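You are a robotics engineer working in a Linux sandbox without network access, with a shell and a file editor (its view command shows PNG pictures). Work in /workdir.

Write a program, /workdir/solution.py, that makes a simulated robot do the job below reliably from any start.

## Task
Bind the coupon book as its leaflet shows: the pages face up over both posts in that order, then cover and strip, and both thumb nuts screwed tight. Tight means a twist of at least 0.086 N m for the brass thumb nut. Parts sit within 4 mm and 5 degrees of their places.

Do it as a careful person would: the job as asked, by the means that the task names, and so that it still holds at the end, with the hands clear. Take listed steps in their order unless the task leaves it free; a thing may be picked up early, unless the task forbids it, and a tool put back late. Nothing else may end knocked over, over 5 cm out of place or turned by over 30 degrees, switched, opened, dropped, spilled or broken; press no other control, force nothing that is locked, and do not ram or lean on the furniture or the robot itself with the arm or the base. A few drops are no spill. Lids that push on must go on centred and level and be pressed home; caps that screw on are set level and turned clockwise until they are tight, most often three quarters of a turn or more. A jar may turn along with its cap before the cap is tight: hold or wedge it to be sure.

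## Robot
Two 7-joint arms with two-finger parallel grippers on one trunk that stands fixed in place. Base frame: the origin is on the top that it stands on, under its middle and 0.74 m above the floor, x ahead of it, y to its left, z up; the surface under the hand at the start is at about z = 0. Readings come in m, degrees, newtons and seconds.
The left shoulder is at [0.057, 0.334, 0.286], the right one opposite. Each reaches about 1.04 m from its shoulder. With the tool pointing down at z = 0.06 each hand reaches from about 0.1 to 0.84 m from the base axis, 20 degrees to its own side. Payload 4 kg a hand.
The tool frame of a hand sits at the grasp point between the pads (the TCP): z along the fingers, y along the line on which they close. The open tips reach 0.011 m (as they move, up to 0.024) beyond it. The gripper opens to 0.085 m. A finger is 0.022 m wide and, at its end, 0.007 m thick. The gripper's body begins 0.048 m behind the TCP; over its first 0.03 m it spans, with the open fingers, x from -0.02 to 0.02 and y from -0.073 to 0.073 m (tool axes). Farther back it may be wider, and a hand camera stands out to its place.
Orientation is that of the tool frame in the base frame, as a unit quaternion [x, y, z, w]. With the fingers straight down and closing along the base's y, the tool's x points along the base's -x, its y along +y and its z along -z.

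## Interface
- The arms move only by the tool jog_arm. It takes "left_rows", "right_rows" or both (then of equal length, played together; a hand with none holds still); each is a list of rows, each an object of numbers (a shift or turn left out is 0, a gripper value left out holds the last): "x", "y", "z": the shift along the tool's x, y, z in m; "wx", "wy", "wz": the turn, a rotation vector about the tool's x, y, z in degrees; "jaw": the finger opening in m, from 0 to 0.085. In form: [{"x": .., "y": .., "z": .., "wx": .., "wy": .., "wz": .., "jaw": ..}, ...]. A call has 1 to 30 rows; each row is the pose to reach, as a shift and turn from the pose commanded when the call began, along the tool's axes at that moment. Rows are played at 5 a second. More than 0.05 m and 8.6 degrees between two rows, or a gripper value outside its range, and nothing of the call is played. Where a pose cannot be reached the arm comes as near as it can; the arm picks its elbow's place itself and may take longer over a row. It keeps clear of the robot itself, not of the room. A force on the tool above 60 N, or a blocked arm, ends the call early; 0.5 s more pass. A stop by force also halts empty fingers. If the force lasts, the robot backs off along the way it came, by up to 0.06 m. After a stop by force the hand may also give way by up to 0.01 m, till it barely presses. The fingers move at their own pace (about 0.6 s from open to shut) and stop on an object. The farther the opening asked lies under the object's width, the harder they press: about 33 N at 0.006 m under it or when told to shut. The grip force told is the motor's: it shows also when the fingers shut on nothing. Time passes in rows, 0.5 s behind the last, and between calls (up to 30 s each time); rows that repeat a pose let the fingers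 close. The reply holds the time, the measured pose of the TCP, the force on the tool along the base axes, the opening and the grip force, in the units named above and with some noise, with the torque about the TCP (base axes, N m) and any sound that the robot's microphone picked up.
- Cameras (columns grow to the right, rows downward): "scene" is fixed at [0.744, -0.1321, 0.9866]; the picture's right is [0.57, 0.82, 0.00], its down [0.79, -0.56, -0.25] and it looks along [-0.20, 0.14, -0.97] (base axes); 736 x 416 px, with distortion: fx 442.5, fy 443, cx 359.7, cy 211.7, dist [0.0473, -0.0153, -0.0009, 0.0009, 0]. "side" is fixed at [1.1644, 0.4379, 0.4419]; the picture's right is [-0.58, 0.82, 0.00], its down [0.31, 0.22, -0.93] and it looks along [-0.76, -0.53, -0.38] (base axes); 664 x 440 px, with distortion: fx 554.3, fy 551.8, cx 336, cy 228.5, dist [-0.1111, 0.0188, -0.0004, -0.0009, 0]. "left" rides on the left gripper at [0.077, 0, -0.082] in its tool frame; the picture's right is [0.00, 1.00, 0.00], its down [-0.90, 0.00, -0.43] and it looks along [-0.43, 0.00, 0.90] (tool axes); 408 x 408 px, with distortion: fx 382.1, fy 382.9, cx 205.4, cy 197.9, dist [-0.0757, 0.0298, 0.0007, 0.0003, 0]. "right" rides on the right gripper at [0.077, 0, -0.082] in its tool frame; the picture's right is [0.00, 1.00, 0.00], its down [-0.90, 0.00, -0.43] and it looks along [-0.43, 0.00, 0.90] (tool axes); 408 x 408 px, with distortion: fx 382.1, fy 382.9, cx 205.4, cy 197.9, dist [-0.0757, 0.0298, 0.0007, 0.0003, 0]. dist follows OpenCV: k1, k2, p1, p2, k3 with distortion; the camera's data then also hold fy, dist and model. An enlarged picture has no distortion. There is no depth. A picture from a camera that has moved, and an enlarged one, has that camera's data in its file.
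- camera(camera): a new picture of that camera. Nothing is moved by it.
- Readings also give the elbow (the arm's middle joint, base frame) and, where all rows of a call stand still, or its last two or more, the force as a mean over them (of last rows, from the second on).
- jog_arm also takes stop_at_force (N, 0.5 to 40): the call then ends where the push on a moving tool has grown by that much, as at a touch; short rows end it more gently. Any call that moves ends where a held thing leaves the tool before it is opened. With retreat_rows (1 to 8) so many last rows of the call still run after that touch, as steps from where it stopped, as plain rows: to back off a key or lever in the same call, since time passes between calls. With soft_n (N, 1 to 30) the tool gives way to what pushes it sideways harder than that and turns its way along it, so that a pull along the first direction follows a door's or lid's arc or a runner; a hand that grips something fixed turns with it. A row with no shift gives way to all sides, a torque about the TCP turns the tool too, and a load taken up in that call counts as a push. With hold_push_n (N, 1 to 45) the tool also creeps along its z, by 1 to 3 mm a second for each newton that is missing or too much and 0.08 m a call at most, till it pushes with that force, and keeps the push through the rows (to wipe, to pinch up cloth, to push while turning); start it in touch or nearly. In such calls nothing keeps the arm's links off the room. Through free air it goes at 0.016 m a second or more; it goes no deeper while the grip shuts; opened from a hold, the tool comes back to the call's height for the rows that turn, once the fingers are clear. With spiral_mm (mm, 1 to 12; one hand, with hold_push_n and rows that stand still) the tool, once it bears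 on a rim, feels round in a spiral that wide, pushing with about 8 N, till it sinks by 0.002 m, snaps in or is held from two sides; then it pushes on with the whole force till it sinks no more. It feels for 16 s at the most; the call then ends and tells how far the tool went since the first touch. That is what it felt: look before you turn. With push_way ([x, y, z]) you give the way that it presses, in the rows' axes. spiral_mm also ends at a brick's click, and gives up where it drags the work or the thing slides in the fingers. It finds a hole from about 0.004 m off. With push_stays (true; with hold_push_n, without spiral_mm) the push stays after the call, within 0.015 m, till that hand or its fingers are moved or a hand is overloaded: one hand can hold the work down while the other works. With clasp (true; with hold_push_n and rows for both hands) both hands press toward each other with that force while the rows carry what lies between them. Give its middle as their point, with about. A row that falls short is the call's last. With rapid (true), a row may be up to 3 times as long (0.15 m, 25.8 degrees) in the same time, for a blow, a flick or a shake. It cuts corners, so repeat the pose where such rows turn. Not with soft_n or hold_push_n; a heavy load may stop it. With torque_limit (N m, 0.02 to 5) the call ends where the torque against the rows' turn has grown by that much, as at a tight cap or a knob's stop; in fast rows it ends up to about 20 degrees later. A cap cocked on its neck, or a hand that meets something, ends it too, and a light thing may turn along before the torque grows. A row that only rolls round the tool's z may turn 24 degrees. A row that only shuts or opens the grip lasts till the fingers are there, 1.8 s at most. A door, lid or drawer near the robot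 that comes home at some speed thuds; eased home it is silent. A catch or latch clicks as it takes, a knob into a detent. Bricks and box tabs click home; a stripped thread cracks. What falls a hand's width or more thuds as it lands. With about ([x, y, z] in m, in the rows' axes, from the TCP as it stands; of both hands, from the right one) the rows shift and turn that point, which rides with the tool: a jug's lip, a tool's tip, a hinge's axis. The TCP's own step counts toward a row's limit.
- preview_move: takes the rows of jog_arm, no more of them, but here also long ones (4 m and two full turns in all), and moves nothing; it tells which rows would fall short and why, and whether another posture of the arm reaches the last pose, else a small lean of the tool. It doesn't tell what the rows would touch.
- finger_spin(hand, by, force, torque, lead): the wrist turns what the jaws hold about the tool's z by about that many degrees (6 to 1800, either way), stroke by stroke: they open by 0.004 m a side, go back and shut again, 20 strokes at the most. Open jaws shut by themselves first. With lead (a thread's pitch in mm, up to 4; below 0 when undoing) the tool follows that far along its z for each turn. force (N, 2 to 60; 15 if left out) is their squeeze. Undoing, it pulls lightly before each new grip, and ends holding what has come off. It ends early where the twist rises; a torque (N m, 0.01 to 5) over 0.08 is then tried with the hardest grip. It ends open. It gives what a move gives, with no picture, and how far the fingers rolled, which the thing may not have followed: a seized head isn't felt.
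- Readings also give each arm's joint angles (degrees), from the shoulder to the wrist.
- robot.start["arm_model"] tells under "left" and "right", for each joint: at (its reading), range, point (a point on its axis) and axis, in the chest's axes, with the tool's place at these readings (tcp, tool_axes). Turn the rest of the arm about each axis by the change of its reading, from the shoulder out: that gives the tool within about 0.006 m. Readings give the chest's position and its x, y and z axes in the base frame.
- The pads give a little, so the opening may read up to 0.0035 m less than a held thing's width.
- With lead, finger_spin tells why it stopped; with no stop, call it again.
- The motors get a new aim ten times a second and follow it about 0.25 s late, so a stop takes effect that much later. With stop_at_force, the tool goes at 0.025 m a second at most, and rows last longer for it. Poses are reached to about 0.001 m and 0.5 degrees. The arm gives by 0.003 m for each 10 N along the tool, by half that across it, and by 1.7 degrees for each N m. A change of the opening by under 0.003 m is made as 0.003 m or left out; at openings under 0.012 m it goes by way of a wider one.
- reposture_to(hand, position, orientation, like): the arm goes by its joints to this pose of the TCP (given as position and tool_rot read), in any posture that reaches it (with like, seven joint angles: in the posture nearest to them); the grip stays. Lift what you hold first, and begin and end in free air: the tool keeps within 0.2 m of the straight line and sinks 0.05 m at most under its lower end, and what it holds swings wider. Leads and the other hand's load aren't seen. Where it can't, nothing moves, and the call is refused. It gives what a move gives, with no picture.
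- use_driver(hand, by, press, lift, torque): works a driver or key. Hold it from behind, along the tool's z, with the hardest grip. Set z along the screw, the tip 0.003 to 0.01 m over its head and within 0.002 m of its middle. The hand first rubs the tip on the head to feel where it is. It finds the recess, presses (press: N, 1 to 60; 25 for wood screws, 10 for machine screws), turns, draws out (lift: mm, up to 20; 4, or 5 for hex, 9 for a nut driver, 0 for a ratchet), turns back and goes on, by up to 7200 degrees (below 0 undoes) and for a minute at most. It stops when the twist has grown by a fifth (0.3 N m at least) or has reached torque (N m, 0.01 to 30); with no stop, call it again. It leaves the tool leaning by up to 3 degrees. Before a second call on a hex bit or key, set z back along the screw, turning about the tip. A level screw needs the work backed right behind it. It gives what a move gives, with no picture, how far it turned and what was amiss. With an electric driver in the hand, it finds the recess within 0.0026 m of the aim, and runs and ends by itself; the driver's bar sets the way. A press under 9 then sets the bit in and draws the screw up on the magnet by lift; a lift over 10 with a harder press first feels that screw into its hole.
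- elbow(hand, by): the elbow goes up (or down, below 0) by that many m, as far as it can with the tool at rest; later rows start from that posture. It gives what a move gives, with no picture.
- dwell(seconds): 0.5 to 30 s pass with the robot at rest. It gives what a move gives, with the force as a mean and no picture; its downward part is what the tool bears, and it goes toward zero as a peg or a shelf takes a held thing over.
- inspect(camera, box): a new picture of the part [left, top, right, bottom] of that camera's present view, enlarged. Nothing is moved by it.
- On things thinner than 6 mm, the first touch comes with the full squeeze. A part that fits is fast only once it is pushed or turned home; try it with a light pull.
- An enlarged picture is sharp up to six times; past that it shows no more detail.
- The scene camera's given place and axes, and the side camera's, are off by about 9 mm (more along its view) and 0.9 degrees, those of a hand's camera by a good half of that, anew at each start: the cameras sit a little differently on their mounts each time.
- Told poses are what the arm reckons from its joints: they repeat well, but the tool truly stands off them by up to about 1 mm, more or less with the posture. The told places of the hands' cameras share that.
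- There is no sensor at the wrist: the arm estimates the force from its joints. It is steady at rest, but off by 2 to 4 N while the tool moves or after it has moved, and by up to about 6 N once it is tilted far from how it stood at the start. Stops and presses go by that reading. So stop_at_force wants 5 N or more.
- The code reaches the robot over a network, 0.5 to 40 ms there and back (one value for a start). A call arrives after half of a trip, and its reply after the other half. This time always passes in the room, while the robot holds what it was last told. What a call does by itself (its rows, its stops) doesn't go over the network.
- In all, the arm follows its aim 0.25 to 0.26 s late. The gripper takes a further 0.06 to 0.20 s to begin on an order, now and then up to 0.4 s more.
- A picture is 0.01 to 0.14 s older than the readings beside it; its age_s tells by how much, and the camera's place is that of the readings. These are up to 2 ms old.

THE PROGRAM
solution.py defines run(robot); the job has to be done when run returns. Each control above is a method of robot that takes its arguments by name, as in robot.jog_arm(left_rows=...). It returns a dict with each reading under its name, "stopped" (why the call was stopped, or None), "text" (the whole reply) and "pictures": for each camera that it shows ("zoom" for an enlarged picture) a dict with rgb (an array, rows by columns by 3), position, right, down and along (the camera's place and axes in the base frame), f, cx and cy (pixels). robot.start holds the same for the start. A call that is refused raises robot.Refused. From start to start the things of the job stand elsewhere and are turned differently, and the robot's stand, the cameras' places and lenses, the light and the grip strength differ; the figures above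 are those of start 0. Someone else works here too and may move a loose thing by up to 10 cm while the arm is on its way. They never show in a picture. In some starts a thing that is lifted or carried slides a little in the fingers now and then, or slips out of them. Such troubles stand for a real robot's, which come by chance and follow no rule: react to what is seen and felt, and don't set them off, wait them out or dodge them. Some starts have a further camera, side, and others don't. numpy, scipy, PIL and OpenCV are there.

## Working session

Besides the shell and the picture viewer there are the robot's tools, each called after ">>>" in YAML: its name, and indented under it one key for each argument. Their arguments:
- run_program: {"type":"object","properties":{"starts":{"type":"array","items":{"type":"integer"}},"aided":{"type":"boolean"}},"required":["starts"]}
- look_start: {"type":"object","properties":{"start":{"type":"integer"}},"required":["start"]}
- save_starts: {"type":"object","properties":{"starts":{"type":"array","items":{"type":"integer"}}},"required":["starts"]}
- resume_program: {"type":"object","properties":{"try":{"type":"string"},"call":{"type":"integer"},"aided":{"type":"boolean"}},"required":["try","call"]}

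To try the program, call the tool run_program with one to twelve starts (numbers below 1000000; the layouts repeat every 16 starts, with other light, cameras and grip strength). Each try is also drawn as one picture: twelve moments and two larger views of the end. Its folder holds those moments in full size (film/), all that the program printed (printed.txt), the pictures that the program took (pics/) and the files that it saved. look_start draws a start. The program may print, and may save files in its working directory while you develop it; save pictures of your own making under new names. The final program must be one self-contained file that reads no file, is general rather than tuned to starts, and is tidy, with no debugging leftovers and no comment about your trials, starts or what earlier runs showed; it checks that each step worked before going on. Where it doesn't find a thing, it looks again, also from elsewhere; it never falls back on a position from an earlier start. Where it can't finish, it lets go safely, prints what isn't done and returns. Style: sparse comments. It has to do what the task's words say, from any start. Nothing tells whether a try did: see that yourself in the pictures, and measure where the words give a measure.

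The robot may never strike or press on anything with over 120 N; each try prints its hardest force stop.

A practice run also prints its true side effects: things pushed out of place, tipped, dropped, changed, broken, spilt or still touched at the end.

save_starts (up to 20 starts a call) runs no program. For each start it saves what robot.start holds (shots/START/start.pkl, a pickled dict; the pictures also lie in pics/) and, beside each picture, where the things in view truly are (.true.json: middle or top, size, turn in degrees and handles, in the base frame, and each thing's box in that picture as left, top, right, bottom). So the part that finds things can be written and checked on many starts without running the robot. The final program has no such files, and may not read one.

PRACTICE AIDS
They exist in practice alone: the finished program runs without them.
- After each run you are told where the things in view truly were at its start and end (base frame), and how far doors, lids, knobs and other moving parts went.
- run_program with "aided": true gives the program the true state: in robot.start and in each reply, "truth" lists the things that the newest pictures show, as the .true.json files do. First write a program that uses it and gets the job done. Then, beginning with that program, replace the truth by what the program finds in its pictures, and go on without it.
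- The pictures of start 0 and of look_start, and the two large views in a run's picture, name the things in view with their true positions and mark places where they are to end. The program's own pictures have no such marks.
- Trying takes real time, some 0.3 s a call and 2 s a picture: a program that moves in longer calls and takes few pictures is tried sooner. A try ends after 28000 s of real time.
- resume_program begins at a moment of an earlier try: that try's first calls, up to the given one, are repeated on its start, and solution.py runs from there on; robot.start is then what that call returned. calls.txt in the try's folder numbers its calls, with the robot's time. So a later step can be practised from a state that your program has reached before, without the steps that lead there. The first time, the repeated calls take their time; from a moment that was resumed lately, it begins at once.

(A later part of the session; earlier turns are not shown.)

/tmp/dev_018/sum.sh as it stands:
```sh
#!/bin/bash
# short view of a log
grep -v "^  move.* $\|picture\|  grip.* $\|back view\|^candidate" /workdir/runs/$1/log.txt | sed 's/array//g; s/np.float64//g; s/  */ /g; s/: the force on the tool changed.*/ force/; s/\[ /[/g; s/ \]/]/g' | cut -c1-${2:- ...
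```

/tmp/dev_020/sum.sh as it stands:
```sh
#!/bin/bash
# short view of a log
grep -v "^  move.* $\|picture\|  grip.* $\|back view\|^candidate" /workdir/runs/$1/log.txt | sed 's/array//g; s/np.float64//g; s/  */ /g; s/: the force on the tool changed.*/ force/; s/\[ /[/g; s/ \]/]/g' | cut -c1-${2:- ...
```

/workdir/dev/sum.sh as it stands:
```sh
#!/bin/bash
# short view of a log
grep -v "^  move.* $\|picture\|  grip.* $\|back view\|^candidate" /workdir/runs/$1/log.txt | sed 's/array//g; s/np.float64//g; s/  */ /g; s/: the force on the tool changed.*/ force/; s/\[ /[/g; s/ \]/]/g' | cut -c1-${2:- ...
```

>>> run_program:
  starts: [33,38,39,24,41,58,43,44,45,46]

```text
start 33: the program ran to its end; ended at 1198 s after 673 calls; force stops 3, the hardest at 60 N; side effects: book strip is still touched; book nut2 is still touched; picture: runs/021_start33/film.png
truly, at the start (base frame, m): purple coupon page middle [0.504, 0.167, 0.019], turned 43.0 degrees; blue coupon page middle [0.379, -0.195, 0.019], turned 48.0 degrees; teal coupon page middle [0.69, 0.116, 0.019], turned 47.0 degrees; green coupon page middle [0.328, -0.01, 0.019], turned 42.0 degrees; yellow coupon page middle [0.622, 0.049, 0.019], turned 42.0 degrees; orange coupon page middle [0.261, -0.077, 0.019], turned 47.0 degrees; red coupon page middle [0.572, 0.235, 0.019], turned 48.0 degrees; cream heart cover middle [0.443, -0.125, 0.02], turned 47.0 degrees; walnut binding strip middle [0.512, -0.059, 0.013], turned -113.0 degrees; brass thumb nut middle [0.583, -0.002, 0.015], turned 11.0 degrees; brass thumb nut middle [0.576, -0.088, 0.015], turned 144.0 degrees; coupon book leaflet middle [0.233, 0.245, 0.133], turned 45.0 degrees; coupon book back middle [0.453, 0.042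, 0.027], turned 45.0 degrees; coupon book board middle [0.474, 0.021, 0.009], turned 45.0 degrees
truly, at the end (base frame, m): purple coupon page middle [0.684, 0.152, 0.037], turned 135.0 degrees; blue coupon page middle [0.684, 0.152, 0.039], turned 135.0 degrees; teal coupon page middle [0.684, 0.152, 0.041], turned 135.0 degrees; green coupon page middle [0.684, 0.152, 0.043], turned 135.0 degrees; yellow coupon page middle [0.684, 0.153, 0.045], turned 135.0 degrees; orange coupon page middle [0.684, 0.153, 0.047], turned 135.0 degrees; red coupon page middle [0.684, 0.152, 0.049], turned 135.0 degrees; cream heart cover middle [0.681, 0.15, 0.051], turned 135.0 degrees; walnut binding strip middle [0.638, 0.107, 0.056], turned -46.0 degrees; brass thumb nut middle [0.625, 0.122, 0.065], turned -168.0 degrees; brass thumb nut middle [0.652, 0.095, 0.071], turned 66.0 degrees; coupon book back middle [0.681, 0.15, 0.051], turned 135.0 degrees; coupon book board middle [0.476, 0.02, 0.009], turned 45.0 degrees; coupon book leaflet middle [0.233, 0.245, 0.133], turned 45.0 degrees; old order card middle [-0.025, 0.548, 0.161], turned 48.0 degrees
Not done: no place was found to put the nut down
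Not done: no place was found to put the nut down

start 38: the program ran to its end; ended at 1119 s after 512 calls; force stops 0; side effects: none; picture: runs/021_start38/film.png
truly, at the start (base frame, m): purple coupon page middle [0.504, 0.167, 0.019], turned 43.0 degrees; blue coupon page middle [0.379, -0.195, 0.019], turned 48.0 degrees; teal coupon page middle [0.69, 0.116, 0.019], turned 47.0 degrees; green coupon page middle [0.328, -0.01, 0.019], turned 42.0 degrees; yellow coupon page middle [0.622, 0.049, 0.019], turned 42.0 degrees; orange coupon page middle [0.261, -0.077, 0.019], turned 47.0 degrees; red coupon page middle [0.572, 0.235, 0.019], turned 48.0 degrees; cream heart cover middle [0.443, -0.125, 0.02], turned 47.0 degrees; walnut binding strip middle [0.511, -0.05, 0.013], turned -121.0 degrees; brass thumb nut middle [0.581, 0.0, 0.015], turned -134.0 degrees; brass thumb nut middle [0.547, -0.132, 0.015], turned -14.0 degrees; coupon book board middle [0.474, 0.021, 0.009], turned 45.0 degrees; coupon book back middle [0.453, 0.042, 0.027], turned 45.0 degrees; coupon book leaflet middle [0.238, 0.19, 0.133], turned 44.0 degrees
truly, at the end (base frame, m): purple coupon page middle [0.456, 0.04, 0.013], turned 46.0 degrees; blue coupon page middle [0.455, 0.041, 0.015], turned 45.0 degrees; teal coupon page middle [0.455, 0.04, 0.017], turned 45.0 degrees; green coupon page middle [0.455, 0.04, 0.019], turned 45.0 degrees; yellow coupon page middle [0.455, 0.04, 0.021], turned 45.0 degrees; orange coupon page middle [0.455, 0.04, 0.023], turned 45.0 degrees; red coupon page middle [0.456, 0.041, 0.025], turned 46.0 degrees; cream heart cover middle [0.453, 0.043, 0.027], turned 46.0 degrees; walnut binding strip middle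 [0.41, 0.085, 0.033], turned -134.0 degrees; brass thumb nut middle [0.397, 0.072, 0.043], turned -152.0 degrees; brass thumb nut middle [0.424, 0.099, 0.043], turned -174.0 degrees; coupon book leaflet middle [0.238, 0.19, 0.133], turned 44.0 degrees; old order card middle [-0.025, 0.548, 0.161], turned 48.0 degrees

start 39: the program ran to its end; ended at 1534 s after 904 calls; force stops 0; side effects: none; picture: runs/021_start39/film.png
truly, at the start (base frame, m): purple coupon page middle [0.328, 0.009, 0.019], turned 133.0 degrees; blue coupon page middle [0.69, -0.116, 0.019], turned 138.0 degrees; teal coupon page middle [0.379, 0.195, 0.019], turned 137.0 degrees; green coupon page middle [0.505, -0.167, 0.019], turned 132.0 degrees; yellow coupon page middle [0.446, 0.127, 0.019], turned 132.0 degrees; orange coupon page middle [0.572, -0.234, 0.019], turned 137.0 degrees; red coupon page middle [0.26, 0.077, 0.019], turned 138.0 degrees; cream heart cover middle [0.62, -0.052, 0.02], turned 137.0 degrees; walnut binding strip middle [0.528, 0.085, 0.013], turned 83.0 degrees; brass thumb nut middle [0.762, -0.12, 0.015], turned -37.0 degrees; brass thumb nut middle [0.573, -0.019, 0.015], turned 95.0 degrees; coupon book leaflet middle [0.26, -0.226, 0.133], turned 133.0 degrees; coupon book back middle [0.453, -0.042, 0.027], turned 135.0 degrees; coupon book board middle [0.474, -0.021, 0.009], turned 135.0 degrees
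truly, at the end (base frame, m): purple coupon page middle [0.455, -0.04, 0.013], turned 135.0 degrees; blue coupon page middle [0.455, -0.041, 0.015], turned 135.0 degrees; teal coupon page middle [0.456, -0.04, 0.017], turned 135.0 degrees; green coupon page middle [0.456, -0.04, 0.019], turned 135.0 degrees; yellow coupon page middle [0.456, -0.041, 0.021], turned 135.0 degrees; orange coupon page middle [0.456, -0.04, 0.023], turned 135.0 degrees; red coupon page middle [0.455, -0.041, 0.025], turned 135.0 degrees; cream heart cover middle [0.453, -0.043, 0.027], turned 135.0 degrees; walnut binding strip middle [0.461, -0.095, 0.026], turned 115.0 degrees; brass thumb nut middle [0.762, -0.119, 0.015], turned -37.0 degrees; brass thumb nut middle [0.573, -0.019, 0.015], turned 95.0 degrees; coupon book leaflet middle [0.26, -0.226, 0.133], turned 133.0 degrees
Not done: the strip was not found

start 24: the program ran to its end; ended at 2537 s after 1682 calls; force stops 0; side effects: none; picture: runs/021_start24/film.png
truly, at the start (base frame, m): purple coupon page middle [0.388, 0.225, 0.019], turned 88.0 degrees; blue coupon page middle [0.555, -0.12, 0.019], turned 93.0 degrees; teal coupon page middle [0.555, 0.32, 0.019], turned 92.0 degrees; green coupon page middle [0.388, -0.025, 0.019], turned 87.0 degrees; yellow coupon page middle [0.555, 0.225, 0.019], turned 87.0 degrees; orange coupon page middle [0.388, -0.12, 0.019], turned 92.0 degrees; red coupon page middle [0.388, 0.32, 0.019], turned 93.0 degrees; cream heart cover middle [0.552, -0.025, 0.02], turned 92.0 degrees; walnut binding strip middle [0.59, 0.046, 0.013], turned -41.0 degrees; brass thumb nut middle [0.529, 0.052, 0.015], turned 95.0 degrees; brass thumb nut middle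 [0.653, 0.213, 0.006], turned 167.0 degrees; coupon book leaflet middle [0.17, 0.034, 0.133], turned 89.0 degrees; coupon book back middle [0.44, 0.1, 0.027], turned 90.0 degrees; coupon book board middle [0.47, 0.1, 0.009], turned 90.0 degrees
truly, at the end (base frame, m): purple coupon page middle [0.444, 0.101, 0.013], turned 90.0 degrees; blue coupon page middle [0.444, 0.1, 0.015], turned 90.0 degrees; teal coupon page middle [0.444, 0.1, 0.017], turned 90.0 degrees; green coupon page middle [0.444, 0.1, 0.019], turned 90.0 degrees; yellow coupon page middle [0.444, 0.1, 0.021], turned 90.0 degrees; orange coupon page middle [0.444, 0.101, 0.023], turned 90.0 degrees; red coupon page middle [0.444, 0.1, 0.025], turned 90.0 degrees; cream heart cover middle [0.44, 0.1, 0.027], turned 90.0 degrees; walnut binding strip middle [0.381, 0.101, 0.033], turned 89.0 degrees; brass thumb nut middle [0.439, 0.411, 0.016], turned -89.0 degrees; brass thumb nut middle [0.653, 0.213, 0.006], turned 167.0 degrees
Not done: the nut would not go over the posts

start 41: the program ran to its end; ended at 1160 s after 557 calls; force stops 0; side effects: none; picture: runs/021_start41/film.png
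truly, at the start (base frame, m): purple coupon page middle [0.389, 0.225, 0.019], turned 88.0 degrees; blue coupon page middle [0.555, -0.12, 0.019], turned 93.0 degrees; teal coupon page middle [0.556, 0.32, 0.019], turned 92.0 degrees; green coupon page middle [0.388, -0.025, 0.019], turned 87.0 degrees; yellow coupon page middle [0.556, 0.225, 0.019], turned 87.0 degrees; orange coupon page middle [0.388, -0.12, 0.019], turned 92.0 degrees; red coupon page middle [0.389, 0.32, 0.019], turned 93.0 degrees; cream heart cover middle [0.552, -0.025, 0.02], turned 92.0 degrees; walnut binding strip middle [0.56, 0.159, 0.013], turned -25.0 degrees; brass thumb nut middle [0.573, 0.108, 0.015], turned 1.0 degrees; brass thumb nut middle [0.532, 0.054, 0.015], turned -99.0 degrees; coupon book back middle [0.44, 0.1, 0.027], turned 90.0 degrees; coupon book leaflet middle [0.156, 0.03, 0.133], turned 90.0 degrees; coupon book board middle [0.47, 0.1, 0.009], turned 90.0 degrees
truly, at the end (base frame, m): purple coupon page middle [0.442, 0.1, 0.013], turned 90.0 degrees; blue coupon page middle [0.442, 0.099, 0.015], turned 89.0 degrees; teal coupon page middle [0.442, 0.099, 0.017], turned 89.0 degrees; green coupon page middle [0.442, 0.099, 0.019], turned 90.0 degrees; yellow coupon page middle [0.442, 0.1, 0.021], turned 89.0 degrees; orange coupon page middle [0.442, 0.099, 0.023], turned 90.0 degrees; red coupon page middle [0.442, 0.1, 0.025], turned 90.0 degrees; cream heart cover middle [0.439, 0.101, 0.027], turned 91.0 degrees; walnut binding strip middle [0.379, 0.099, 0.033], turned 90.0 degrees; brass thumb nut middle [0.379, 0.081, 0.043], turned 23.0 degrees; brass thumb nut middle [0.379, 0.119, 0.043], turned -26.0 degrees

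start 58: the program ran to its end; ended at 1174 s after 540 calls; force stops 0; side effects: none; picture: runs/021_start58/film.png
truly, at the start (base frame, m): purple coupon page middle [0.504, 0.167, 0.019], turned 43.0 degrees; blue coupon page middle [0.379, -0.195, 0.019], turned 48.0 degrees; teal coupon page middle [0.69, 0.116, 0.019], turned 47.0 degrees; green coupon page middle [0.328, -0.01, 0.019], turned 42.0 degrees; yellow coupon page middle [0.622, 0.049, 0.019], turned 42.0 degrees; orange coupon page middle [0.261, -0.077, 0.019], turned 47.0 degrees; red coupon page middle [0.572, 0.235, 0.019], turned 48.0 degrees; cream heart cover middle [0.443, -0.125, 0.02], turned 47.0 degrees; walnut binding strip middle [0.549, -0.141, 0.013], turned 153.0 degrees; brass thumb nut middle [0.602, -0.035, 0.015], turned -38.0 degrees; brass thumb nut middle [0.606, -0.102, 0.007], turned 42.0 degrees; coupon book leaflet middle [0.222, 0.253, 0.133], turned 44.0 degrees; coupon book back middle [0.453, 0.042, 0.027], turned 45.0 degrees; coupon book board middle [0.474, 0.021, 0.009], turned 45.0 degrees
truly, at the end (base frame, m): purple coupon page middle [0.455, 0.04, 0.013], turned 45.0 degrees; blue coupon page middle [0.455, 0.041, 0.015], turned 45.0 degrees; teal coupon page middle [0.455, 0.04, 0.017], turned 45.0 degrees; green coupon page middle [0.455, 0.04, 0.019], turned 45.0 degrees; yellow coupon page middle [0.455, 0.04, 0.021], turned 45.0 degrees; orange coupon page middle [0.455, 0.041, 0.023], turned 45.0 degrees; red coupon page middle [0.455, 0.04, 0.025], turned 45.0 degrees; cream heart cover middle [0.453, 0.043, 0.027], turned 45.0 degrees; walnut binding strip middle [0.41, 0.085, 0.033], turned 45.0 degrees; brass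 thumb nut middle [0.397, 0.072, 0.043], turned -124.0 degrees; brass thumb nut middle [0.424, 0.099, 0.043], turned -80.0 degrees; coupon book leaflet middle [0.222, 0.253, 0.133], turned 44.0 degrees; old order card middle [-0.025, 0.548, 0.161], turned 48.0 degrees

start 43: the program ran to its end; ended at 1777 s after 908 calls; force stops 0; side effects: none; picture: runs/021_start43/film.png
truly, at the start (base frame, m): purple coupon page middle [0.292, 0.045, 0.019], turned 133.0 degrees; blue coupon page middle [0.654, -0.081, 0.019], turned 138.0 degrees; teal coupon page middle [0.343, 0.23, 0.019], turned 137.0 degrees; green coupon page middle [0.469, -0.132, 0.019], turned 132.0 degrees; yellow coupon page middle [0.411, 0.163, 0.019], turned 132.0 degrees; orange coupon page middle [0.536, -0.199, 0.019], turned 137.0 degrees; red coupon page middle [0.225, 0.112, 0.019], turned 138.0 degrees; cream heart cover middle [0.585, -0.016, 0.02], turned 137.0 degrees; walnut binding strip middle [0.549, 0.117, 0.013], turned -10.0 degrees; brass thumb nut middle [0.526, 0.037, 0.015], turned -109.0 degrees; brass thumb nut middle [0.495, 0.052, 0.015], turned -96.0 degrees; coupon book leaflet middle [0.23, -0.192, 0.133], turned 139.0 degrees; coupon book back middle [0.417, -0.007, 0.027], turned 135.0 degrees; coupon book board middle [0.438, 0.014, 0.009], turned 135.0 degrees
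truly, at the end (base frame, m): purple coupon page middle [0.419, -0.005, 0.013], turned 135.0 degrees; blue coupon page middle [0.419, -0.004, 0.015], turned 135.0 degrees; teal coupon page middle [0.418, -0.004, 0.017], turned 136.0 degrees; green coupon page middle [0.418, -0.004, 0.019], turned 135.0 degrees; yellow coupon page middle [0.419, -0.004, 0.021], turned 135.0 degrees; orange coupon page middle [0.418, -0.005, 0.023], turned 135.0 degrees; red coupon page middle [0.419, -0.005, 0.025], turned 135.0 degrees; cream heart cover middle [0.416, -0.007, 0.027], turned 135.0 degrees; walnut binding strip middle [0.374, -0.05, 0.033], turned 135.0 degrees; brass thumb nut middle [0.361, -0.036, 0.043], turned -40.0 degrees; brass thumb nut middle [0.388, -0.063, 0.043], turned -102.0 degrees; coupon book leaflet middle [0.23, -0.192, 0.133], turned 139.0 degrees
Not done: the nut was not found

start 44: the program ran to its end; ended at 701 s after 477 calls; force stops 0; side effects: book strip is still touched; book nut2 is still touched; picture: runs/021_start44/film.png
truly, at the start (base frame, m): purple coupon page middle [0.389, 0.025, 0.019], turned 88.0 degrees; blue coupon page middle [0.555, -0.32, 0.019], turned 93.0 degrees; teal coupon page middle [0.556, 0.12, 0.019], turned 92.0 degrees; green coupon page middle [0.388, -0.225, 0.019], turned 87.0 degrees; yellow coupon page middle [0.556, 0.025, 0.019], turned 87.0 degrees; orange coupon page middle [0.388, -0.32, 0.019], turned 92.0 degrees; red coupon page middle [0.389, 0.12, 0.019], turned 93.0 degrees; cream heart cover middle [0.552, -0.225, 0.02], turned 92.0 degrees; walnut binding strip middle [0.617, -0.042, 0.013], turned -8.0 degrees; brass thumb nut middle [0.621, -0.392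, 0.015], turned -2.0 degrees; brass thumb nut middle [0.543, -0.158, 0.015], turned -108.0 degrees; coupon book back middle [0.44, -0.1, 0.027], turned 90.0 degrees; coupon book board middle [0.47, -0.1, 0.009], turned 90.0 degrees; coupon book leaflet middle [0.176, -0.064, 0.133], turned 90.0 degrees
truly, at the end (base frame, m): purple coupon page middle [0.565, -0.067, 0.028], turned 180.0 degrees; blue coupon page middle [0.565, -0.067, 0.03], turned 180.0 degrees; teal coupon page middle [0.565, -0.067, 0.032], turned 180.0 degrees; green coupon page middle [0.565, -0.067, 0.034], turned 180.0 degrees; yellow coupon page middle [0.565, -0.067, 0.036], turned 180.0 degrees; orange coupon page middle [0.565, -0.067, 0.037], turned 180.0 degrees; red coupon page middle [0.565, -0.067, 0.039], turned 180.0 degrees; cream heart cover middle [0.565, -0.071, 0.042], turned 180.0 degrees; walnut binding strip middle [0.566, -0.131, 0.047], turned 0.0 degrees; brass thumb nut middle [0.64, -0.423, 0.015], turned -1.0 degrees; brass thumb nut middle [0.547, -0.131, 0.063], turned -109.0 degrees; coupon book back middle [0.566, -0.071, 0.042], turned 179.0 degrees; coupon book board middle [0.484, -0.135, 0.009], turned 91.0 degrees; coupon book leaflet middle [0.176, -0.064, 0.133], turned 90.0 degrees
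Not done: no place was found to put the nut down
Not done: no place was found to put the nut down

start 45: the program ran to its end; ended at 1477 s after 851 calls; force stops 0; side effects: none; picture: runs/021_start45/film.png
truly, at the start (base frame, m): purple coupon page middle [0.504, 0.167, 0.019], turned 43.0 degrees; blue coupon page middle [0.379, -0.195, 0.019], turned 48.0 degrees; teal coupon page middle [0.69, 0.116, 0.019], turned 47.0 degrees; green coupon page middle [0.328, -0.01, 0.019], turned 42.0 degrees; yellow coupon page middle [0.622, 0.049, 0.019], turned 42.0 degrees; orange coupon page middle [0.261, -0.077, 0.019], turned 47.0 degrees; red coupon page middle [0.572, 0.235, 0.019], turned 48.0 degrees; cream heart cover middle [0.443, -0.125, 0.02], turned 47.0 degrees; walnut binding strip middle [0.515, -0.065, 0.013], turned -123.0 degrees; brass thumb nut middle [0.294, -0.231, 0.015], turned 116.0 degrees; brass thumb nut middle [0.578, -0.081, 0.015], turned 41.0 degrees; coupon book leaflet middle [0.275, 0.237, 0.133], turned 40.0 degrees; coupon book board middle [0.474, 0.021, 0.009], turned 45.0 degrees; coupon book back middle [0.453, 0.042, 0.027], turned 45.0 degrees
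truly, at the end (base frame, m): purple coupon page middle [0.689, -0.16, 0.013], turned 155.0 degrees; blue coupon page middle [0.69, -0.16, 0.015], turned 155.0 degrees; teal coupon page middle [0.69, -0.16, 0.017], turned 155.0 degrees; green coupon page middle [0.69, -0.161, 0.019], turned 154.0 degrees; yellow coupon page middle [0.69, -0.161, 0.021], turned 154.0 degrees; orange coupon page middle [0.69, -0.161, 0.023], turned 154.0 degrees; red coupon page middle [0.69, -0.161, 0.025], turned 154.0 degrees; cream heart cover middle [0.689, -0.164, 0.027], turned 154.0 degrees; walnut binding strip middle [0.662, -0.218, 0.033], turned -26.0 degrees; brass thumb nut middle [0.645, -0.21, 0.043], turned 21.0 degrees; brass thumb nut middle [0.665, 0.267, 0.006], turned 63.0 degrees; coupon book leaflet middle [0.235, 0.304, 0.133], turned 45.0 degrees; old order card middle [-0.025, 0.548, 0.161], turned 48.0 degrees
Not done: the nut was not found

start 46: the program ran to its end; ended at 2099 s after 1103 calls; force stops 1, the hardest at 66 N; side effects: none; picture: runs/021_start46/film.png
truly, at the start (base frame, m): purple coupon page middle [0.504, 0.167, 0.019], turned 43.0 degrees; blue coupon page middle [0.379, -0.195, 0.019], turned 48.0 degrees; teal coupon page middle [0.69, 0.116, 0.019], turned 47.0 degrees; green coupon page middle [0.328, -0.01, 0.019], turned 42.0 degrees; yellow coupon page middle [0.622, 0.049, 0.019], turned 42.0 degrees; orange coupon page middle [0.261, -0.077, 0.019], turned 47.0 degrees; red coupon page middle [0.572, 0.235, 0.019], turned 48.0 degrees; cream heart cover middle [0.443, -0.125, 0.02], turned 47.0 degrees; walnut binding strip middle [0.503, -0.081, 0.013], turned -140.0 degrees; brass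 thumb nut middle [0.634, -0.054, 0.015], turned -11.0 degrees; brass thumb nut middle [0.576, -0.078, 0.015], turned 130.0 degrees; coupon book leaflet middle [0.256, 0.222, 0.133], turned 48.0 degrees; coupon book board middle [0.474, 0.021, 0.009], turned 45.0 degrees; coupon book back middle [0.453, 0.042, 0.027], turned 45.0 degrees
truly, at the end (base frame, m): purple coupon page middle [0.412, 0.002, 0.014], turned -12.0 degrees; blue coupon page middle [0.411, 0.001, 0.016], turned -12.0 degrees; teal coupon page middle [0.412, 0.001, 0.018], turned -11.0 degrees; green coupon page middle [0.412, 0.001, 0.02], turned -11.0 degrees; yellow coupon page middle [0.412, 0.001, 0.022], turned -11.0 degrees; orange coupon page middle [0.412, 0.001, 0.024], turned -11.0 degrees; red coupon page middle [0.412, 0.001, 0.026], turned -11.0 degrees; cream heart cover middle [0.413, 0.004, 0.028], turned -11.0 degrees; walnut binding strip middle [0.425, 0.063, 0.034], turned -11.0 degrees; brass thumb nut middle [0.407, 0.067, 0.045], turned 177.0 degrees; brass thumb nut middle [0.444, 0.059, 0.043], turned -36.0 degrees; coupon book leaflet middle [0.264, 0.197, 0.142], turned 3.0 degrees; old order card middle [-0.025, 0.548, 0.161], turned 48.0 degrees
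Not done: the nut was not found
```

```bash
cd /workdir; for r in 44 33; do echo "=== $r"; dev/sum.sh 021_start$r 210 | grep -v "^sheet\|preview" | awk '/^grasp nut/{f=1} f' | head -42; done
```

```text
=== 44
grasp nut [543.43 -158.15 37.31] -150.0 0.0 room 9.451 roll 10.124 of 168 (0.015, 0.0, None)
still there [-0.56 -0.54 0.39] 0.854
held nut [-0.03 0.04 21.45] [-1.72 -2.03 -150.45] 0.97 (0, 0, 0) was [-0.02 0. 21.45]
posts [-0.23 0.02 0.08] 0.91 (0, 0)
 move right [380.52 -80.66 65.51] miss [0.24 -0.19 5.49] [-0.06 -0.28 -0.1] F [-3.1, 0.7, -2.0] jaw 0.015 18.8 q [10. 42. -44. 111. -137. -46. -79.] 549.5 stopped in row 11 (right hand) force
sunk 1.514
lifts strip [(([0.24, 0.06, 2.12]), (1.0), 0.76), (([0.15, 0.04, 2.26]), (1.0), 0.76), (([0.07, 0.03, 2.4]), (1.0), 0.76)]
lifts strip [(([-0.04, -0.23, -1.17]), (0.7), 0.61), (([-0.01, 0.13, 3.36]), (0.1), 0.42), (([-0.09, 0.01, 3.49]), (0.1), 0.41)]
pull -3.287
lay 0.021 [441.99 -409.86 36.37] -179.676 11.471
lay 0.032 [521.99 -409.41 36.37] -179.676 9.535
lay 0.226 [590.24 -99.02 36.37] -179.676 -23.458
lay 0.231 [570.24 -99.13 36.37] -179.676 -24.266
lay 0.242 [590.07 -69.02 36.37] -179.676 -26.108
lay 0.247 [570.07 -69.13 36.37] -179.676 -26.981
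lay 0.252 [550.07 -69.25 36.37] -179.676 -27.91
lay 0.295 [550.24 -99.24 36.37] -179.676 -25.128
lay 0.41 [438.49 210.13 36.37] -179.676 -54.642
lay 0.795 [590.41 -129.02 36.37] -179.676 -20.697
lay 2.886 [570.41 -129.13 36.37] -179.676 -21.43
lay 3.197 [518.49 210.58 36.37] -179.676 -49.398
lay 12.167 [550.41 -129.24 36.37] -179.676 -22.214
lay 0.021 [441.99 -409.86 36.37] -179.676 11.471
lay 0.032 [521.99 -409.41 36.37] -179.676 9.535
lay 0.226 [590.24 -99.02 36.37] -179.676 -23.458
lay 0.231 [570.24 -99.13 36.37] -179.676 -24.266
lay 0.242 [590.07 -69.02 36.37] -179.676 -26.108
lay 0.247 [570.07 -69.13 36.37] -179.676 -26.981
lay 0.252 [550.07 -69.25 36.37] -179.676 -27.91
lay 0.295 [550.24 -99.24 36.37] -179.676 -25.128
lay 0.41 [438.49 210.13 36.37] -179.676 -54.642
lay 0.795 [590.41 -129.02 36.37] -179.676 -20.697
lay 2.886 [570.41 -129.13 36.37] -179.676 -21.43
lay 3.197 [518.49 210.58 36.37] -179.676 -49.398
lay 12.167 [550.41 -129.24 36.37] -179.676 -22.214
=== 33
grasp nut [584.3 -2.49 37.41] -135.0 0.0 room 9.557 roll 12.843 of 168 (0.015, 0.0, None)
still there [-0.74 -0.46 0.2] 0.794
INJECT drop nut [4.41 -2.29]
lifts strip [(([-1.21, -0.5 , -0.58]), (0.2), 0.92), (([-1.28, -0.45, -0.4]), (0.2), 0.92), (([0.3 , -0.56, 4.49]), (0.0), 0.43)]
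lifts nut [(([-0.11, -0.07, -0.71]), (0.0), 0.03), (([-0.08, -0.04, 1.39]), (0.0), 0.03), (([0.12, -0.12, 5.63]), (0.0), 0.06), (([0. , 0.07, 6.92]), (0.0), 0.06)]
book (([-0.64, 0.1]), (-0.01263547213822531))
small nut [((0.72), ([444.13, 84.76, 34.])), ((0.27), ([386.35, 76.06, 14.])), ((0.27), ([400.79, 66.98, 34.])), ((0.22), ([423.02, 92.54, 34.]))]
fit nut [445.42 85.45 35.66] -135.735 84.396 [0.5 0.35 0.56 0.53 0.4 0.78 0.77 0.48 0.37 0.55 0.54 0.42 0.79 0.78]
shade end [0.05987041816115379]
grasp nut [448.9 81.85 55.52] -45.933 0.0 room 7.66 roll 193.176 of 12 (0.015, 0.0, (62.0))
still there [-0.28 -0.17 0.37] 0.704
lay 0.584 [675.24 247.66 32.38] 105.147 66.904
lay 0.611 [280.56 -244.54 32.38] 45.147 65.981
lay 0.621 [527.02 -49.7 32.38] 75.147 65.627
lay 0.702 [505.86 -70.97 32.38] 75.147 62.796
lay 0.708 [223.84 -188.12 32.38] 45.147 62.575
lay 0.752 [675.16 275.86 32.38] -104.853 -80.519
 move left [580.36 178.4 85.] miss [213.9 275.63 -0.26] [-0.17 0.09 -113.17] F [-0.7, -0.7, -2.2] jaw 0.008 0.0 q [21. 57. -64. 95. -124. -65. -18.] 667.1 stopped in row 9 (left hand): the held thing left the t
small nut [((0.83), ([314.1 , -104.95, 14.])), ((0.31), ([285.35, -111.2 , 14.])), ((0.22), ([409.1 , -102.45, 14.])), ((0.2), ([416.6 , -89.95, 14.]))]
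fit nut [314.23 -104.25 15.54] 178.356 83.907 [0.47 0.5 0.45 0.77 0.85 0.83 0.48 0.49 0.5 0.44 0.76 0.85 0.83 0.49]
shade end [0.10295797139406204]
grasp nut [319.23 -104.44 36.44] 177.771 0.0 room 3.057 roll -43.429 of 8 (0.012, 5.625, 0)
still there [0.02 0.61 -0.2] 0.854
lay 0.481 [294.82 -238.15 37.19] 135.147 -66.805
 move right [294.82 -238.15 31.19] miss [-0.94 -0.37 4.61] [-0.84 -0.52 -0.17] F [0.0, -1.6, 4.0] jaw 0.012 17.8 q [-1. 33. -30. 140. -125. -19. -123.] 714.5 stopped in row 11 (right hand) force
small nut [((0.83), ([290.85, -234.2 , 14.]))]
fit nut [290.98 -233.73 15.54] 134.417 92.126 [0.51 0.27 0.75 0.75 0.33 0.69 0.7 0.51 0.29 0.75 0.76 0.32 0.69 0.7]
shade end [0.27589017152786255]
grasp nut [294.56 -230.24 35.39] 44.237 0.0 room 7.537 roll 200.643 of 24 (0.015, 0.0, (62.0))
still there [-0.09 0.3 0.78] 0.755
lay 0.435 [505.68 -42.37 32.38] -74.853 72.123
 move right [505.68 -42.37 26.38] miss [-6.42 0.41 3.71] [-0.2 0.72 -0.15] F [-0.6, 2.9, 4.9] jaw 0.014 17.9 q [48. 80. -22. 48. -120. -107. 32.] 760.5 stopped in row 11 (right hand) force
small nut [((0.92), ([509.6 , -50.61, 14.])), ((0.88), ([577.1 , -88.11, 14.])), ((0.32), ([499.6 , -18.11, 14.]))]
fit nut [508.76 -49.77 15.23] 89.769 2.199 [0.8 0.57 0.34 0.33 0.59 0.56 0.54 0.8 0.57 0.34 0.31 0.59 0.57 0.54]
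shade top [0.9349068403244019, 1.001701831817627]
grasp nut [508.76 -49.77 37.09] -135.0 0.0 room 5.379 roll 12.824 of 168 (0.015, 0.0, None)
still there [-0.68 -0.49 0.32] 0.809
held nut [-0.58 -0.06 21.17] [-0.07 -4.49 -134.53] 0.987 (0, 0, 0) was [-0.09 0. 21.17]
posts [0.38 0.63 0.12] 0.924 (0, 0)
sunk 3.352
lifts strip [(([0.98, 0.14, -0.33]), (0.2), 0.77), (([0.85, 0.26, -0.02]), (0.3), 0.79), (([-0.23, 0.77, 1.99]), (0.1), 0.66)]
lifts nut [(([0.27, 0.33, 2.54]), (0.3), 0.56), (([0.35, 0.28, 4.16]), (0.6), 0.87), (([0.28, 0.32, 4.3]), (0.6), 0.87), (([0.18, 0.39, 4.53]), (0.6), 0.86)]
```

```bash
cd /workdir; for r in 45 46; do echo "=== $r"; dev/sum.sh 021_start$r 190 | grep -v "^sheet\|preview\|^fit\|^small\|^shade\|^still" | awk '/^grasp nut/{f=1} f' | head -60; done
```

```text
=== 45
grasp nut [294.72 -229.26 36.16] -135.0 0.0 room 8.304 roll 21.221 of 168 (0.015, 0.0, None)
INJECT drop nut [-3.42 2.83]
lifts strip [(([0.01, -0.02, -0.48]), (0.3), 0.91), (([-0.03, 0.02, -0.37]), (0.3), 0.91), (([-0.36, 0.56, 3.28]), (0.0), 0.17)]
lifts nut [(([0.01, -0.1 , 0.67]), (0.0), 0.21), (([-0.01, -0.13, 2.78]), (0.1), 0.24), (([-0.2 , -0.13, 3.02]), (0.3), 0.24), (([0.1 , -0.13, 8.48]), (0.1), 0.15)]
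book (([-0.43, 0.26]), (-0.30887270011779516))
grasp nut [442.14 78.58 54.44] 131.075 0.0 room 6.582 roll 15.373 of 7 (0.015, 6.125, 0)
lay 0.032 [558.13 -19.71 37.74] 135.18 9.605
grasp nut [578.87 -80.12 36.27] 120.0 0.0 room 8.415 roll 21.567 of 168 (0.015, 0.0, None)
held nut [0.25 0.55 22.18] [6.13 -3.61 117.16] 0.88 (0, 0, 0) was [0.22 0. 22.18]
posts [-0.45 0.18 0.04] 0.797 (0, 0)
 move left [421.2 97.49 66.06] miss [0.53 -0.5 3.18] [-0.22 0.34 -0.15] F [0.9, -2.2, -0.3] jaw 0.015 22.2 q [2. 46. -52. 111. -123. -49. -42.] 646.3 stopped in row 14 (left hand) force
sunk 3.762
lifts strip [(([-0.04, -0.16, 1.7]), (1.4), 0.61), (([-0.11, -0.1 , 1.87]), (1.4), 0.61), (([-0.18, -0.04, 2.03]), (1.4), 0.61)]
lifts strip [(([0.02, -0.16, 1.61]), (0.7), 0.33), (([0.05, -0.01, 2.75]), (3.2), 0.64), (([0.03, 0.1 , 2.91]), (3.1), 0.65)]
pull 1.613
lay 0.031 [551.71 -14.09 37.52] 135.18 9.689
lay 0.048 [530.56 -35.37 37.52] 135.18 6.866
lay 0.065 [509.41 -56.65 37.52] 135.18 4.01
lay 0.136 [671.05 262.06 37.52] 135.18 38.138
book (([113.51, -108.45]), (-5.9609104540297615))
grasp nut [659.3 -134.92 35.99] -48.892 0.0 room 8.136 roll 112.818 of 24 (0.015, 0.5, (62.0))
lay 0.588 [669.01 -130.56 32.38] -80.781 80.832
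lay 0.65 [382.69 -307.68 32.38] -110.781 64.599
 move right [382.69 -307.68 26.38] miss [-3.12 -0.23 1.41] [0.05 -0.17 -0.03] F [0.1, -1.6, 0.5] jaw 0.015 21.7 q [14. 71. -32. 91. -130. -98. -6.] 752.9 stopped in row 12 (right hand) force
grasp nut [379.28 -318.43 36.33] 180.0 0.0 room 8.476 roll -2.767 of 168 (0.015, 0.0, None)
held nut [0.31 0.5 22.42] [-2.41 -1.11 -178.56] 0.944 (0, 0, 0) was [0.36 0. 22.42]
posts [-2.01 -0.51 0.1] 0.752 (-1, 0)
 move right [544.38 -8.14 66.53] miss [-0.13 0.19 5.58] [0.09 0.04 0.1] F [-0.7, -0.8, 1.4] jaw 0.015 21.7 q [20. 54. -30. 73. -150. -61. -105.] 795.5 stopped in row 10 (right hand) force
sunk 1.428
lifts strip [(([-0.07, -0.01, -1.06]), (0.6), 0.44), (([-0.1 , -0.1 , 2.73]), (1.8), 0.74), (([-0.15, -0.03, 2.88]), (1.8), 0.72)]
lifts strip [(([0.22, -0.13, 1.28]), (1.4), 0.44), (([0.12, -0.03, 1.52]), (1.3), 0.44), (([-0.01, -0. , 5.57]), (2.9), 0.74)]
pull 2.562
lifts strip [(([1.02, 0.52, 0.39]), (0.2), 0.67), (([0.98, 0.6 , 0.58]), (0.2), 0.67), (([-0.09, 1.18, 2.84]), (0.1), 0.55)]
lifts nut [(([0.13, -0.34, 2.27]), (0.2), 0.44), (([-0.33, -0.29, 4.53]), (0.1), 0.76), (([-0.46, -0.19, 4.84]), (0.1), 0.77), (([-0.6 , -0.1 , 5.13]), (0.1), 0.77)]
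spin 720 0.12 720.0 None [544.6 -7.5 63.8] 0.472 [14.3, 57.7, -40.3, 72.9, -142.5, -63.0, -74.6] 866.5
spin 720 0.12 720.0 None [542.7 -9.1 64.2] 0.573 [13.8, 57.8, -41.4, 73.4, -141.3, -63.3, -75.3] 920.3
spin 720 0.12 720.0 None [547. -8. 65.2] 0.0 [13.9, 57.8, -41.1, 73.0, -141.4, -63.0, -75.5] 973.8
spin 720 0.12 79.0 the twist at the wrist rose to the torque asked for [544.9 -10.5 65.8] 0.413 [6.0, 68.2, -66.4, 73.0, -118.6, -76.0, 0.3] 995.6
spin 60 0.16 60.0 None [545.3 -8.5 65.5] 0.256 [7.5, 65.4, -60.6, 73.0, -123.7, -72.4, 35.2] 1005.9
lifts strip [(([-0.28, -0.68, 0.08]), (0.0), 0.1), (([-0.72, -0.04, 1.33]), (0.0), 0.09), (([-0.33, -0.42, 3.92]), (0.0), 0.1)]
lifts nut [(([-0.06, 0.02, -0.42]), (0.1), 0.23), (([-0.08, 0. , 2.]), (0.0), 0.22), (([-0.12, -0.01, 3.92]), (0.1), 0.19), (([-0.08, -0.17, 7.21]), (0.1), 0.19)]
lifts strip [(([-0.42, -0.9 , -0.17]), (0.0), 0.12), (([-0.8 , -0.04, 2.03]), (0.0), 0.09), (([-0.35, -0.17, 4.16]), (0.0), 0.11)]
lifts nut [(([-0.03, -0. , -0.4]), (0.3), 0.23), (([-0.05, 0.05, 1.99]), (0.2), 0.22), (([0.02, -0.14, 5.04]), (0.0), 0.21), (([-0.04, -0.15, 7.41]), (0.0), 0.2)]
book None
grasp nut [547.49 -14.54 66.19] -60.0 0.0 room -0.528 roll 86.924 of 168 (0.015, 0.25, None)
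held nut [-0.72 0.39 21.77] [-0.56 -2.1 -58.99] 0.709 (4, 0, 0) was [-2.04 0. 21.77]
posts None 0.55 (3, 3)
lay 0.398 [375.94 -323.18 36.7] 129.219 -52.724
lay 0.463 [637.12 -200.37 36.7] 129.219 -63.753
book (([122.01, -96.77]), (115.20936255904265))
=== 46
grasp nut [576.94 -77.81 37.06] -135.0 0.0 room 9.2 roll 18.769 of 168 (0.015, 0.0, None)
held nut [0.31 0.22 21.9] [0.99 -3.81 -132.98] 0.984 (0, 0, 0) was [-0.18 0. 21.9]
posts [-0.05 -0.05 0.16] 0.932 (0, 0)
sunk 3.525
lifts strip [(([-0.14, -0.58, -0.4]), (0.1), 0.82), (([-0.33, -0.22, 0.33]), (0.0), 0.81), (([-0.67, 0.47, 1.71]), (0.1), 0.75)]
lifts nut [(([0.58, 0.2 , 2.8]), (0.4), 0.62), (([0.4 , 0.4 , 4.51]), (0.2), 0.87), (([0.32, 0.45, 4.65]), (0.2), 0.87), (([0.2 , 0.54, 4.89]), (0.2), 0.87)]
spin 720 0.12 720.0 None [424.6 98.4 63.9] 0.668 [29.3, 55.9, -40.5, 77.6, -142.1, -61.0, -76.6] 1130.5
spin 720 0.12 720.0 None [423.8 98.6 64.1] 0.512 [28.8, 56.1, -41.6, 77.9, -140.9, -61.2, -77.5] 1184.2
spin 720 0.12 681.0 the twist at the wrist rose to the torque asked for [423.4 99.1 64.3] 0.725 [25.7, 59.1, -50.1, 78.2, -132.5, -64.7, -46.9] 1244.7
spin 60 0.16 2.0 the twist at the wrist rose to the torque asked for [424.5 98.2 66.] 0.162 [18.5, 72.1, -76.0, 78.3, -110.5, -80.5, 78.7] 1260.0
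lifts strip [(([-0.49, -0.06, -0.4]), (0.2), 0.84), (([-0.57, 0.03, -0.17]), (0.2), 0.83), (([1.07, -0.89, 4.04]), (0.0), 0.36)]
lifts nut [(([0.2 , 0.32, 0.39]), (0.1), 0.83), (([0.11, 0.39, 0.59]), (0.1), 0.83), (([0.03, 0.44, 0.77]), (0.1), 0.81), (([0.13, 0.1 , 7.49]), (0.1), 0.27)]
grasp nut [634.79 -53.67 37.42] -135.0 0.0 room 9.564 roll 19.118 of 168 (0.015, 0.0, None)
INJECT drop nut [-3.94 5.58]
lifts strip [(([-0.57, -0.25, -0.36]), (0.2), 0.83), (([-0.63, -0.16, -0.16]), (0.2), 0.84), (([1.02, -0.76, 4.46]), (0.0), 0.37)]
lifts nut [(([-0.02, 0.02, -0.4]), (0.0), 0.1), (([0.03, 0.03, 1.73]), (0.0), 0.1), (([0.04, 0.07, 3.3]), (0.1), 0.13), (([0.07, -0.07, 7.6]), (0.2), 0.21)]
book (([0.11, 0.74]), (0.539711505191865))
grasp nut [409.11 51.95 56.09] 135.0 0.0 room 3.961 roll 6.304 of 28 (0.015, 0.75, None)
held nut [6.54 0.74 21.84] [-1.28 -3.08 135.86] 0.924 (0, 0, 0) was [6.34 0. 21.84]
posts [0.18 0.2 0.13] 0.935 (0, 0)
 move left [401.21 66.01 65.71] miss [0.21 -0.21 2.59] [-0.08 0.11 -0.14] F [0.1, -0.5, 0.1] jaw 0.015 23.6 q [6. 50. -54. 105. -129. -56. -39.] 1361.8 stopped in row 14 (left hand) force
sunk 4.411
lifts strip [(([-0.07, -0.2 , -0.04]), (0.6), 0.75), (([-0.1 , -0.19, 0.03]), (0.7), 0.74), (([-0.12, -0.17, 0.09]), (0.8), 0.75)]
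lifts strip [(([0.02, -0.03, 2.24]), (1.8), 0.7), (([-0.28, 0.41, 3.39]), (1.7), 0.72), (([-0.33, 0.43, 3.5]), (1.7), 0.72)]
pull 3.285
lifts strip [(([-0.29, 0.15, 0.56]), (0.2), 0.71), (([-0.34, 0.25, 0.79]), (0.2), 0.71), (([-0.15, -0.53, 3.41]), (0.0), 0.23)]
lifts nut [(([-0.14, -0.38, 3.4]), (1.2), 0.85), (([-0.2 , -0.28, 3.62]), (1.2), 0.85), (([-0.26, -0.18, 3.82]), (1.3), 0.85), (([-0.35, -0.02, 4.13]), (1.4), 0.85)]
spin 720 0.12 720.0 None [398.1 73. 68.2] 0.697 [-0.9, 55.4, -65.2, 107.3, -120.6, -60.8, 97.8] 1427.9
spin 720 0.12 720.0 None [398.4 72.3 67.8] 0.413 [-1.2, 54.5, -64.1, 107.6, -121.7, -58.8, 98.7] 1480.9
spin 720 0.12 720.0 None [399.5 72.6 67.2] 0.512 [-1.2, 54.6, -63.9, 107.4, -121.9, -58.7, 98.9] 1534.0
spin 720 0.12 102.0 the twist at the wrist rose to the torque asked for [399.3 72.4 66.8] 0.162 [10.2, 42.5, -40.6, 108.2, -141.0, -43.9, -1.4] 1556.1
spin 60 0.16 11.0 the twist at the wrist rose to the torque asked for [397.5 71.7 66.5] 0.413 [16.9, 39.0, -30.0, 108.9, -150.4, -39.5, -32.8] 1570.7
lifts strip [(([0.23, -0.08, 0.11]), (0.0), 0.16), (([0.63, -0.04, 2.08]), (0.1), 0.19), (([0.16, -0.51, 4.44]), (0.1), 0.22)]
lifts nut [(([0.04, 0.02, -0.2]), (0.1), 0.16), (([0.17, 0.01, 2.28]), (0.1), 0.16), (([0.19, 0.09, 4.85]), (0.1), 0.11), (([0.09, 0.02, 7.22]), (0.3), 0.16)]
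lifts strip [(([-0.31, 0.05, -0.19]), (0.0), 0.16), (([-0.44, -0.44, 1.89]), (0.0), 0.17), (([0.19, -0.52, 4.41]), (0.1), 0.22)]
lifts nut [(([0.25, 0.21, -1.37]), (0.1), 0.24), (([0.17, -0.01, 2.19]), (0.1), 0.16), (([0.2 , 0.12, 4.64]), (0.1), 0.12), (([0.14, 0.12, 7.33]), (0.1), 0.16)]
book (([-40.22, -38.04]), (-56.36120120115354))
 move left [99.98 134.36 85.] miss [22.77 -23.19 21.98] [-3.96 0.56 9.38] F [-0.6, -2.0, 2.9] jaw 0.086 0.8 q [21. 44. -83. 137. -127. -53. -10.] 1919.9 stopped in row 9 (left hand): the for
```

```bash
cd /workdir; f=runs/021_start46/log.txt; n=$(grep -n "^sunk 4.411" $f | cut -d: -f1); sed -n "$((n-3)),$((n+48))p" $f | sed 's/array//g; s/np.float64//g; s/  */ /g' | grep -v "^lifts" | cut -c1-235
```

```text
 move left [401.21 66.01 77.71] miss [-0.36 0.64 0.3 ] [-0.08 0.11 -0.14] F [0.0, 0.6, 0.0] jaw 0.015 22.8 q [ 5. 49. -55. 105. -130. -57. -38.] 1357.4 
 move left [401.21 66.01 75.21] miss [-0.21 -0.34 0.17] [ 0.06 0.17 -0.13] F [0.1, -0.4, -0.6] jaw 0.015 23.5 q [ 5. 49. -55. 105. -130. -57. -38.] 1358.2 
 move left [401.21 66.01 65.71] miss [ 0.21 -0.21 2.59] [-0.08 0.11 -0.14] F [0.1, -0.5, 0.1] jaw 0.015 23.6 q [ 6. 50. -54. 105. -129. -56. -39.] 1361.8 stopped in row 14 (left hand): the force on the tool changed by as much as was as
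sunk 4.411
 move left [401.5 65.9 68.3] miss [-0. 0. 0.] [-0. 0. -0.] F [0.2, -0.5, -0.2] jaw 0.015 23.8 q [ 6. 50. -54. 105. -129. -56. -39.] 1362.5 
 picture 176
 move left [401.5 65.9 72.3] miss [-0.13 -0.27 -0.41] [0.19 0.17 0.01] F [-0.3, -1.2, -2.2] jaw 0.015 23.7 q [ 6. 49. -55. 105. -129. -56. -39.] 1365.4 
 picture 177
pull 3.285
 move left [401.5 65.9 68.3] miss [-0.6 0.1 1.09] [ 0.36 -0.03 0.01] F [-2.3, -1.5, 2.6] jaw 0.015 23.1 q [ 6. 50. -54. 105. -129. -56. -39.] 1368.3 
 grip 0.025 -> 0.025 0.0 [-0.6, -1.6, -0.7] 
 move left [401.49 64.82 93.28] miss [ 0.24 -0.63 -0.09] [0.3 0.12 0.16] F [-0.5, -0.9, 0.0] jaw 0.025 0.1 q [ 5. 48. -56. 104. -132. -59. -37.] 1371.0 
 move left [410.57 85.57 95. ] miss [-0. -0.61 -0.2 ] [0.09 0.21 0.04] F [-0.6, -1.1, 0.0] jaw 0.085 0.0 q [ -1. 47. -58. 106. -131. -56. -34.] 1372.2 
 picture 178
 move left [397.12 72.15 87.86] miss [ 0.48 -0.82 0.24] [ 0.24 0.21 -0.09] F [-1.2, 1.1, -1.0] jaw 0.025 0.0 q [ 7. 42. -47. 107. -139. -49. -68.] 1375.6 
 move left [397.12 72.15 65.86] miss [ 0.02 0.35 -0.76] [ 0.24 0.21 -0.2 ] F [0.8, -0.9, -0.7] jaw 0.025 0.0 q [ 8. 44. -45. 108. -136. -46. -70.] 1379.2 
 move left [397.12 72.15 65.86] miss [-0.17 0.38 0.24] [ 0.24 0.21 -0.2 ] F [0.1, -0.5, -1.3] jaw 0.025 0.1 q [ 8. 44. -45. 108. -136. -46. -70.] 1379.9 
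spin 720 0.12 720.0 None [398.1 73. 68.2] 0.697 [-0.9, 55.4, -65.2, 107.3, -120.6, -60.8, 97.8] 1427.9
 move left [397.12 72.15 65.86] miss [-0.2 0.98 -0.86] [0.01 0.11 0.25] F [0.5, -1.1, -0.5] jaw 0.024 0.1 q [ 24. 37. -20. 109. -160. -37. -49.] 1432.5 
 move left [397.12 72.15 65.86] miss [-0.09 -0.54 0.34] [0.01 0.11 0.25] F [0.7, 0.6, -1.2] jaw 0.024 0.1 q [ 22. 37. -23. 109. -157. -38. -51.] 1433.2 
spin 720 0.12 720.0 None [398.4 72.3 67.8] 0.413 [-1.2, 54.5, -64.1, 107.6, -121.7, -58.8, 98.7] 1480.9
 move left [397.12 72.15 65.86] miss [-0.46 -0.29 -0.36] [-0.34 0.02 -0.2 ] F [0.0, 0.0, 0.7] jaw 0.024 0.1 q [ 24. 37. -20. 109. -161. -37. -47.] 1485.3 
 move left [397.12 72.15 65.86] miss [0.13 0.34 0.74] [-0.34 0.02 -0.2 ] F [0.2, -0.2, -0.7] jaw 0.024 0.0 q [ 23. 37. -21. 109. -160. -38. -48.] 1486.1 
spin 720 0.12 720.0 None [399.5 72.6 67.2] 0.512 [-1.2, 54.6, -63.9, 107.4, -121.9, -58.7, 98.9] 1534.0
 move left [397.12 72.15 65.86] miss [-0.32 -0. -0.06] [-0.01 -0.11 -0.43] F [0.1, 0.3, -0.2] jaw 0.024 0.0 q [ 24. 37. -20. 109. -161. -38. -47.] 1538.5 
 move left [397.12 72.15 65.86] miss [-0.04 -0.15 0.14] [ 0. -0. -0.32] F [0.1, 0.3, 0.0] jaw 0.024 0.0 q [ 23. 37. -21. 109. -159. -38. -49.] 1539.2 
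spin 720 0.12 102.0 the twist at the wrist rose to the torque asked for [399.3 72.4 66.8] 0.162 [10.2, 42.5, -40.6, 108.2, -141.0, -43.9, -1.4] 1556.1
 move left [397.12 72.15 65.86] miss [-0.3 0.19 -0.36] [-0.1 0.24 0.14] F [0.5, 0.1, 0.9] jaw 0.023 0.1 q [ 22. 37. -23. 109. -157. -38. -51.] 1558.4 
 move left [397.12 72.15 65.86] miss [-0.1 0.16 -0.16] [-0.1 0.24 0.14] F [0.5, 0.1, 1.0] jaw 0.023 0.1 q [ 22. 37. -23. 109. -157. -38. -51.] 1559.1 
spin 60 0.16 11.0 the twist at the wrist rose to the torque asked for [397.5 71.7 66.5] 0.413 [16.9, 39.0, -30.0, 108.9, -150.4, -39.5, -32.8] 1570.7
 move left [410.57 85.57 95. ] miss [ 0.35 -0.25 -0.5 ] [0.03 0.36 0.04] F [-1.1, 0.7, -0.5] jaw 0.085 0.1 q [ 10. 38. -36. 107. -149. -45. -18.] 1572.4 
 picture 179
 move left [410.57 85.57 95. ] miss [ 0.28 -0.18 -0.6 ] [0.03 0.36 0.04] F [-1.1, 0.8, -0.5] jaw 0.085 0.0 q [ 10. 38. -36. 107. -149. -45. -18.] 1574.4 
 picture 180
 move left [473.67 21.69 130. ] miss [ 0.51 -0.1 -0.6 ] [-0.02 0.26 0.04] F [0.9, 0.0, -0.9] jaw 0.085 0.1 q [ 15. 44. -37. 86. -151. -60. -14.] 1577.4 
 picture 181
sheet cover [412.73 5.05 28.13] 78.567 1.218 0.803
book (([-40.22, -38.04]), (-56.36120120115354))
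 move left [392.79 46.07 120. ] miss [-0.21 -0.38 -0.1 ] [0.18 0.15 0.24] F [-0.6, 0.3, 0.0] jaw 0.085 0.1 q [ 8. 42. -52. 103. -140. -55. 25.] 1581.9 
 picture 182
small nut [((0.84), ([446.21, 55.67, 34. ])), ((0.83), ([406.96, 63.52, 34. ]))]
 move left [399.14 57.28 85. ] miss [-0.65 -0.24 -0.6 ] [-0. -0. 0.08] F [-0.1, 0.0, -0.3] jaw 0.085 0.0 q [ 3. 50. -58. 105. -129. -57. 57.] 1585.1 
 picture 183
 move left [411.74 54.74 85. ] miss [ 0.71 -0.82 0.1 ] [ 0.06 0.1 -0. ] F [0.3, -0.5, -0.5] jaw 0.085 0.1 q [ 12. 42. -40. 103. -145. -48. -8.] 1589.4 
```

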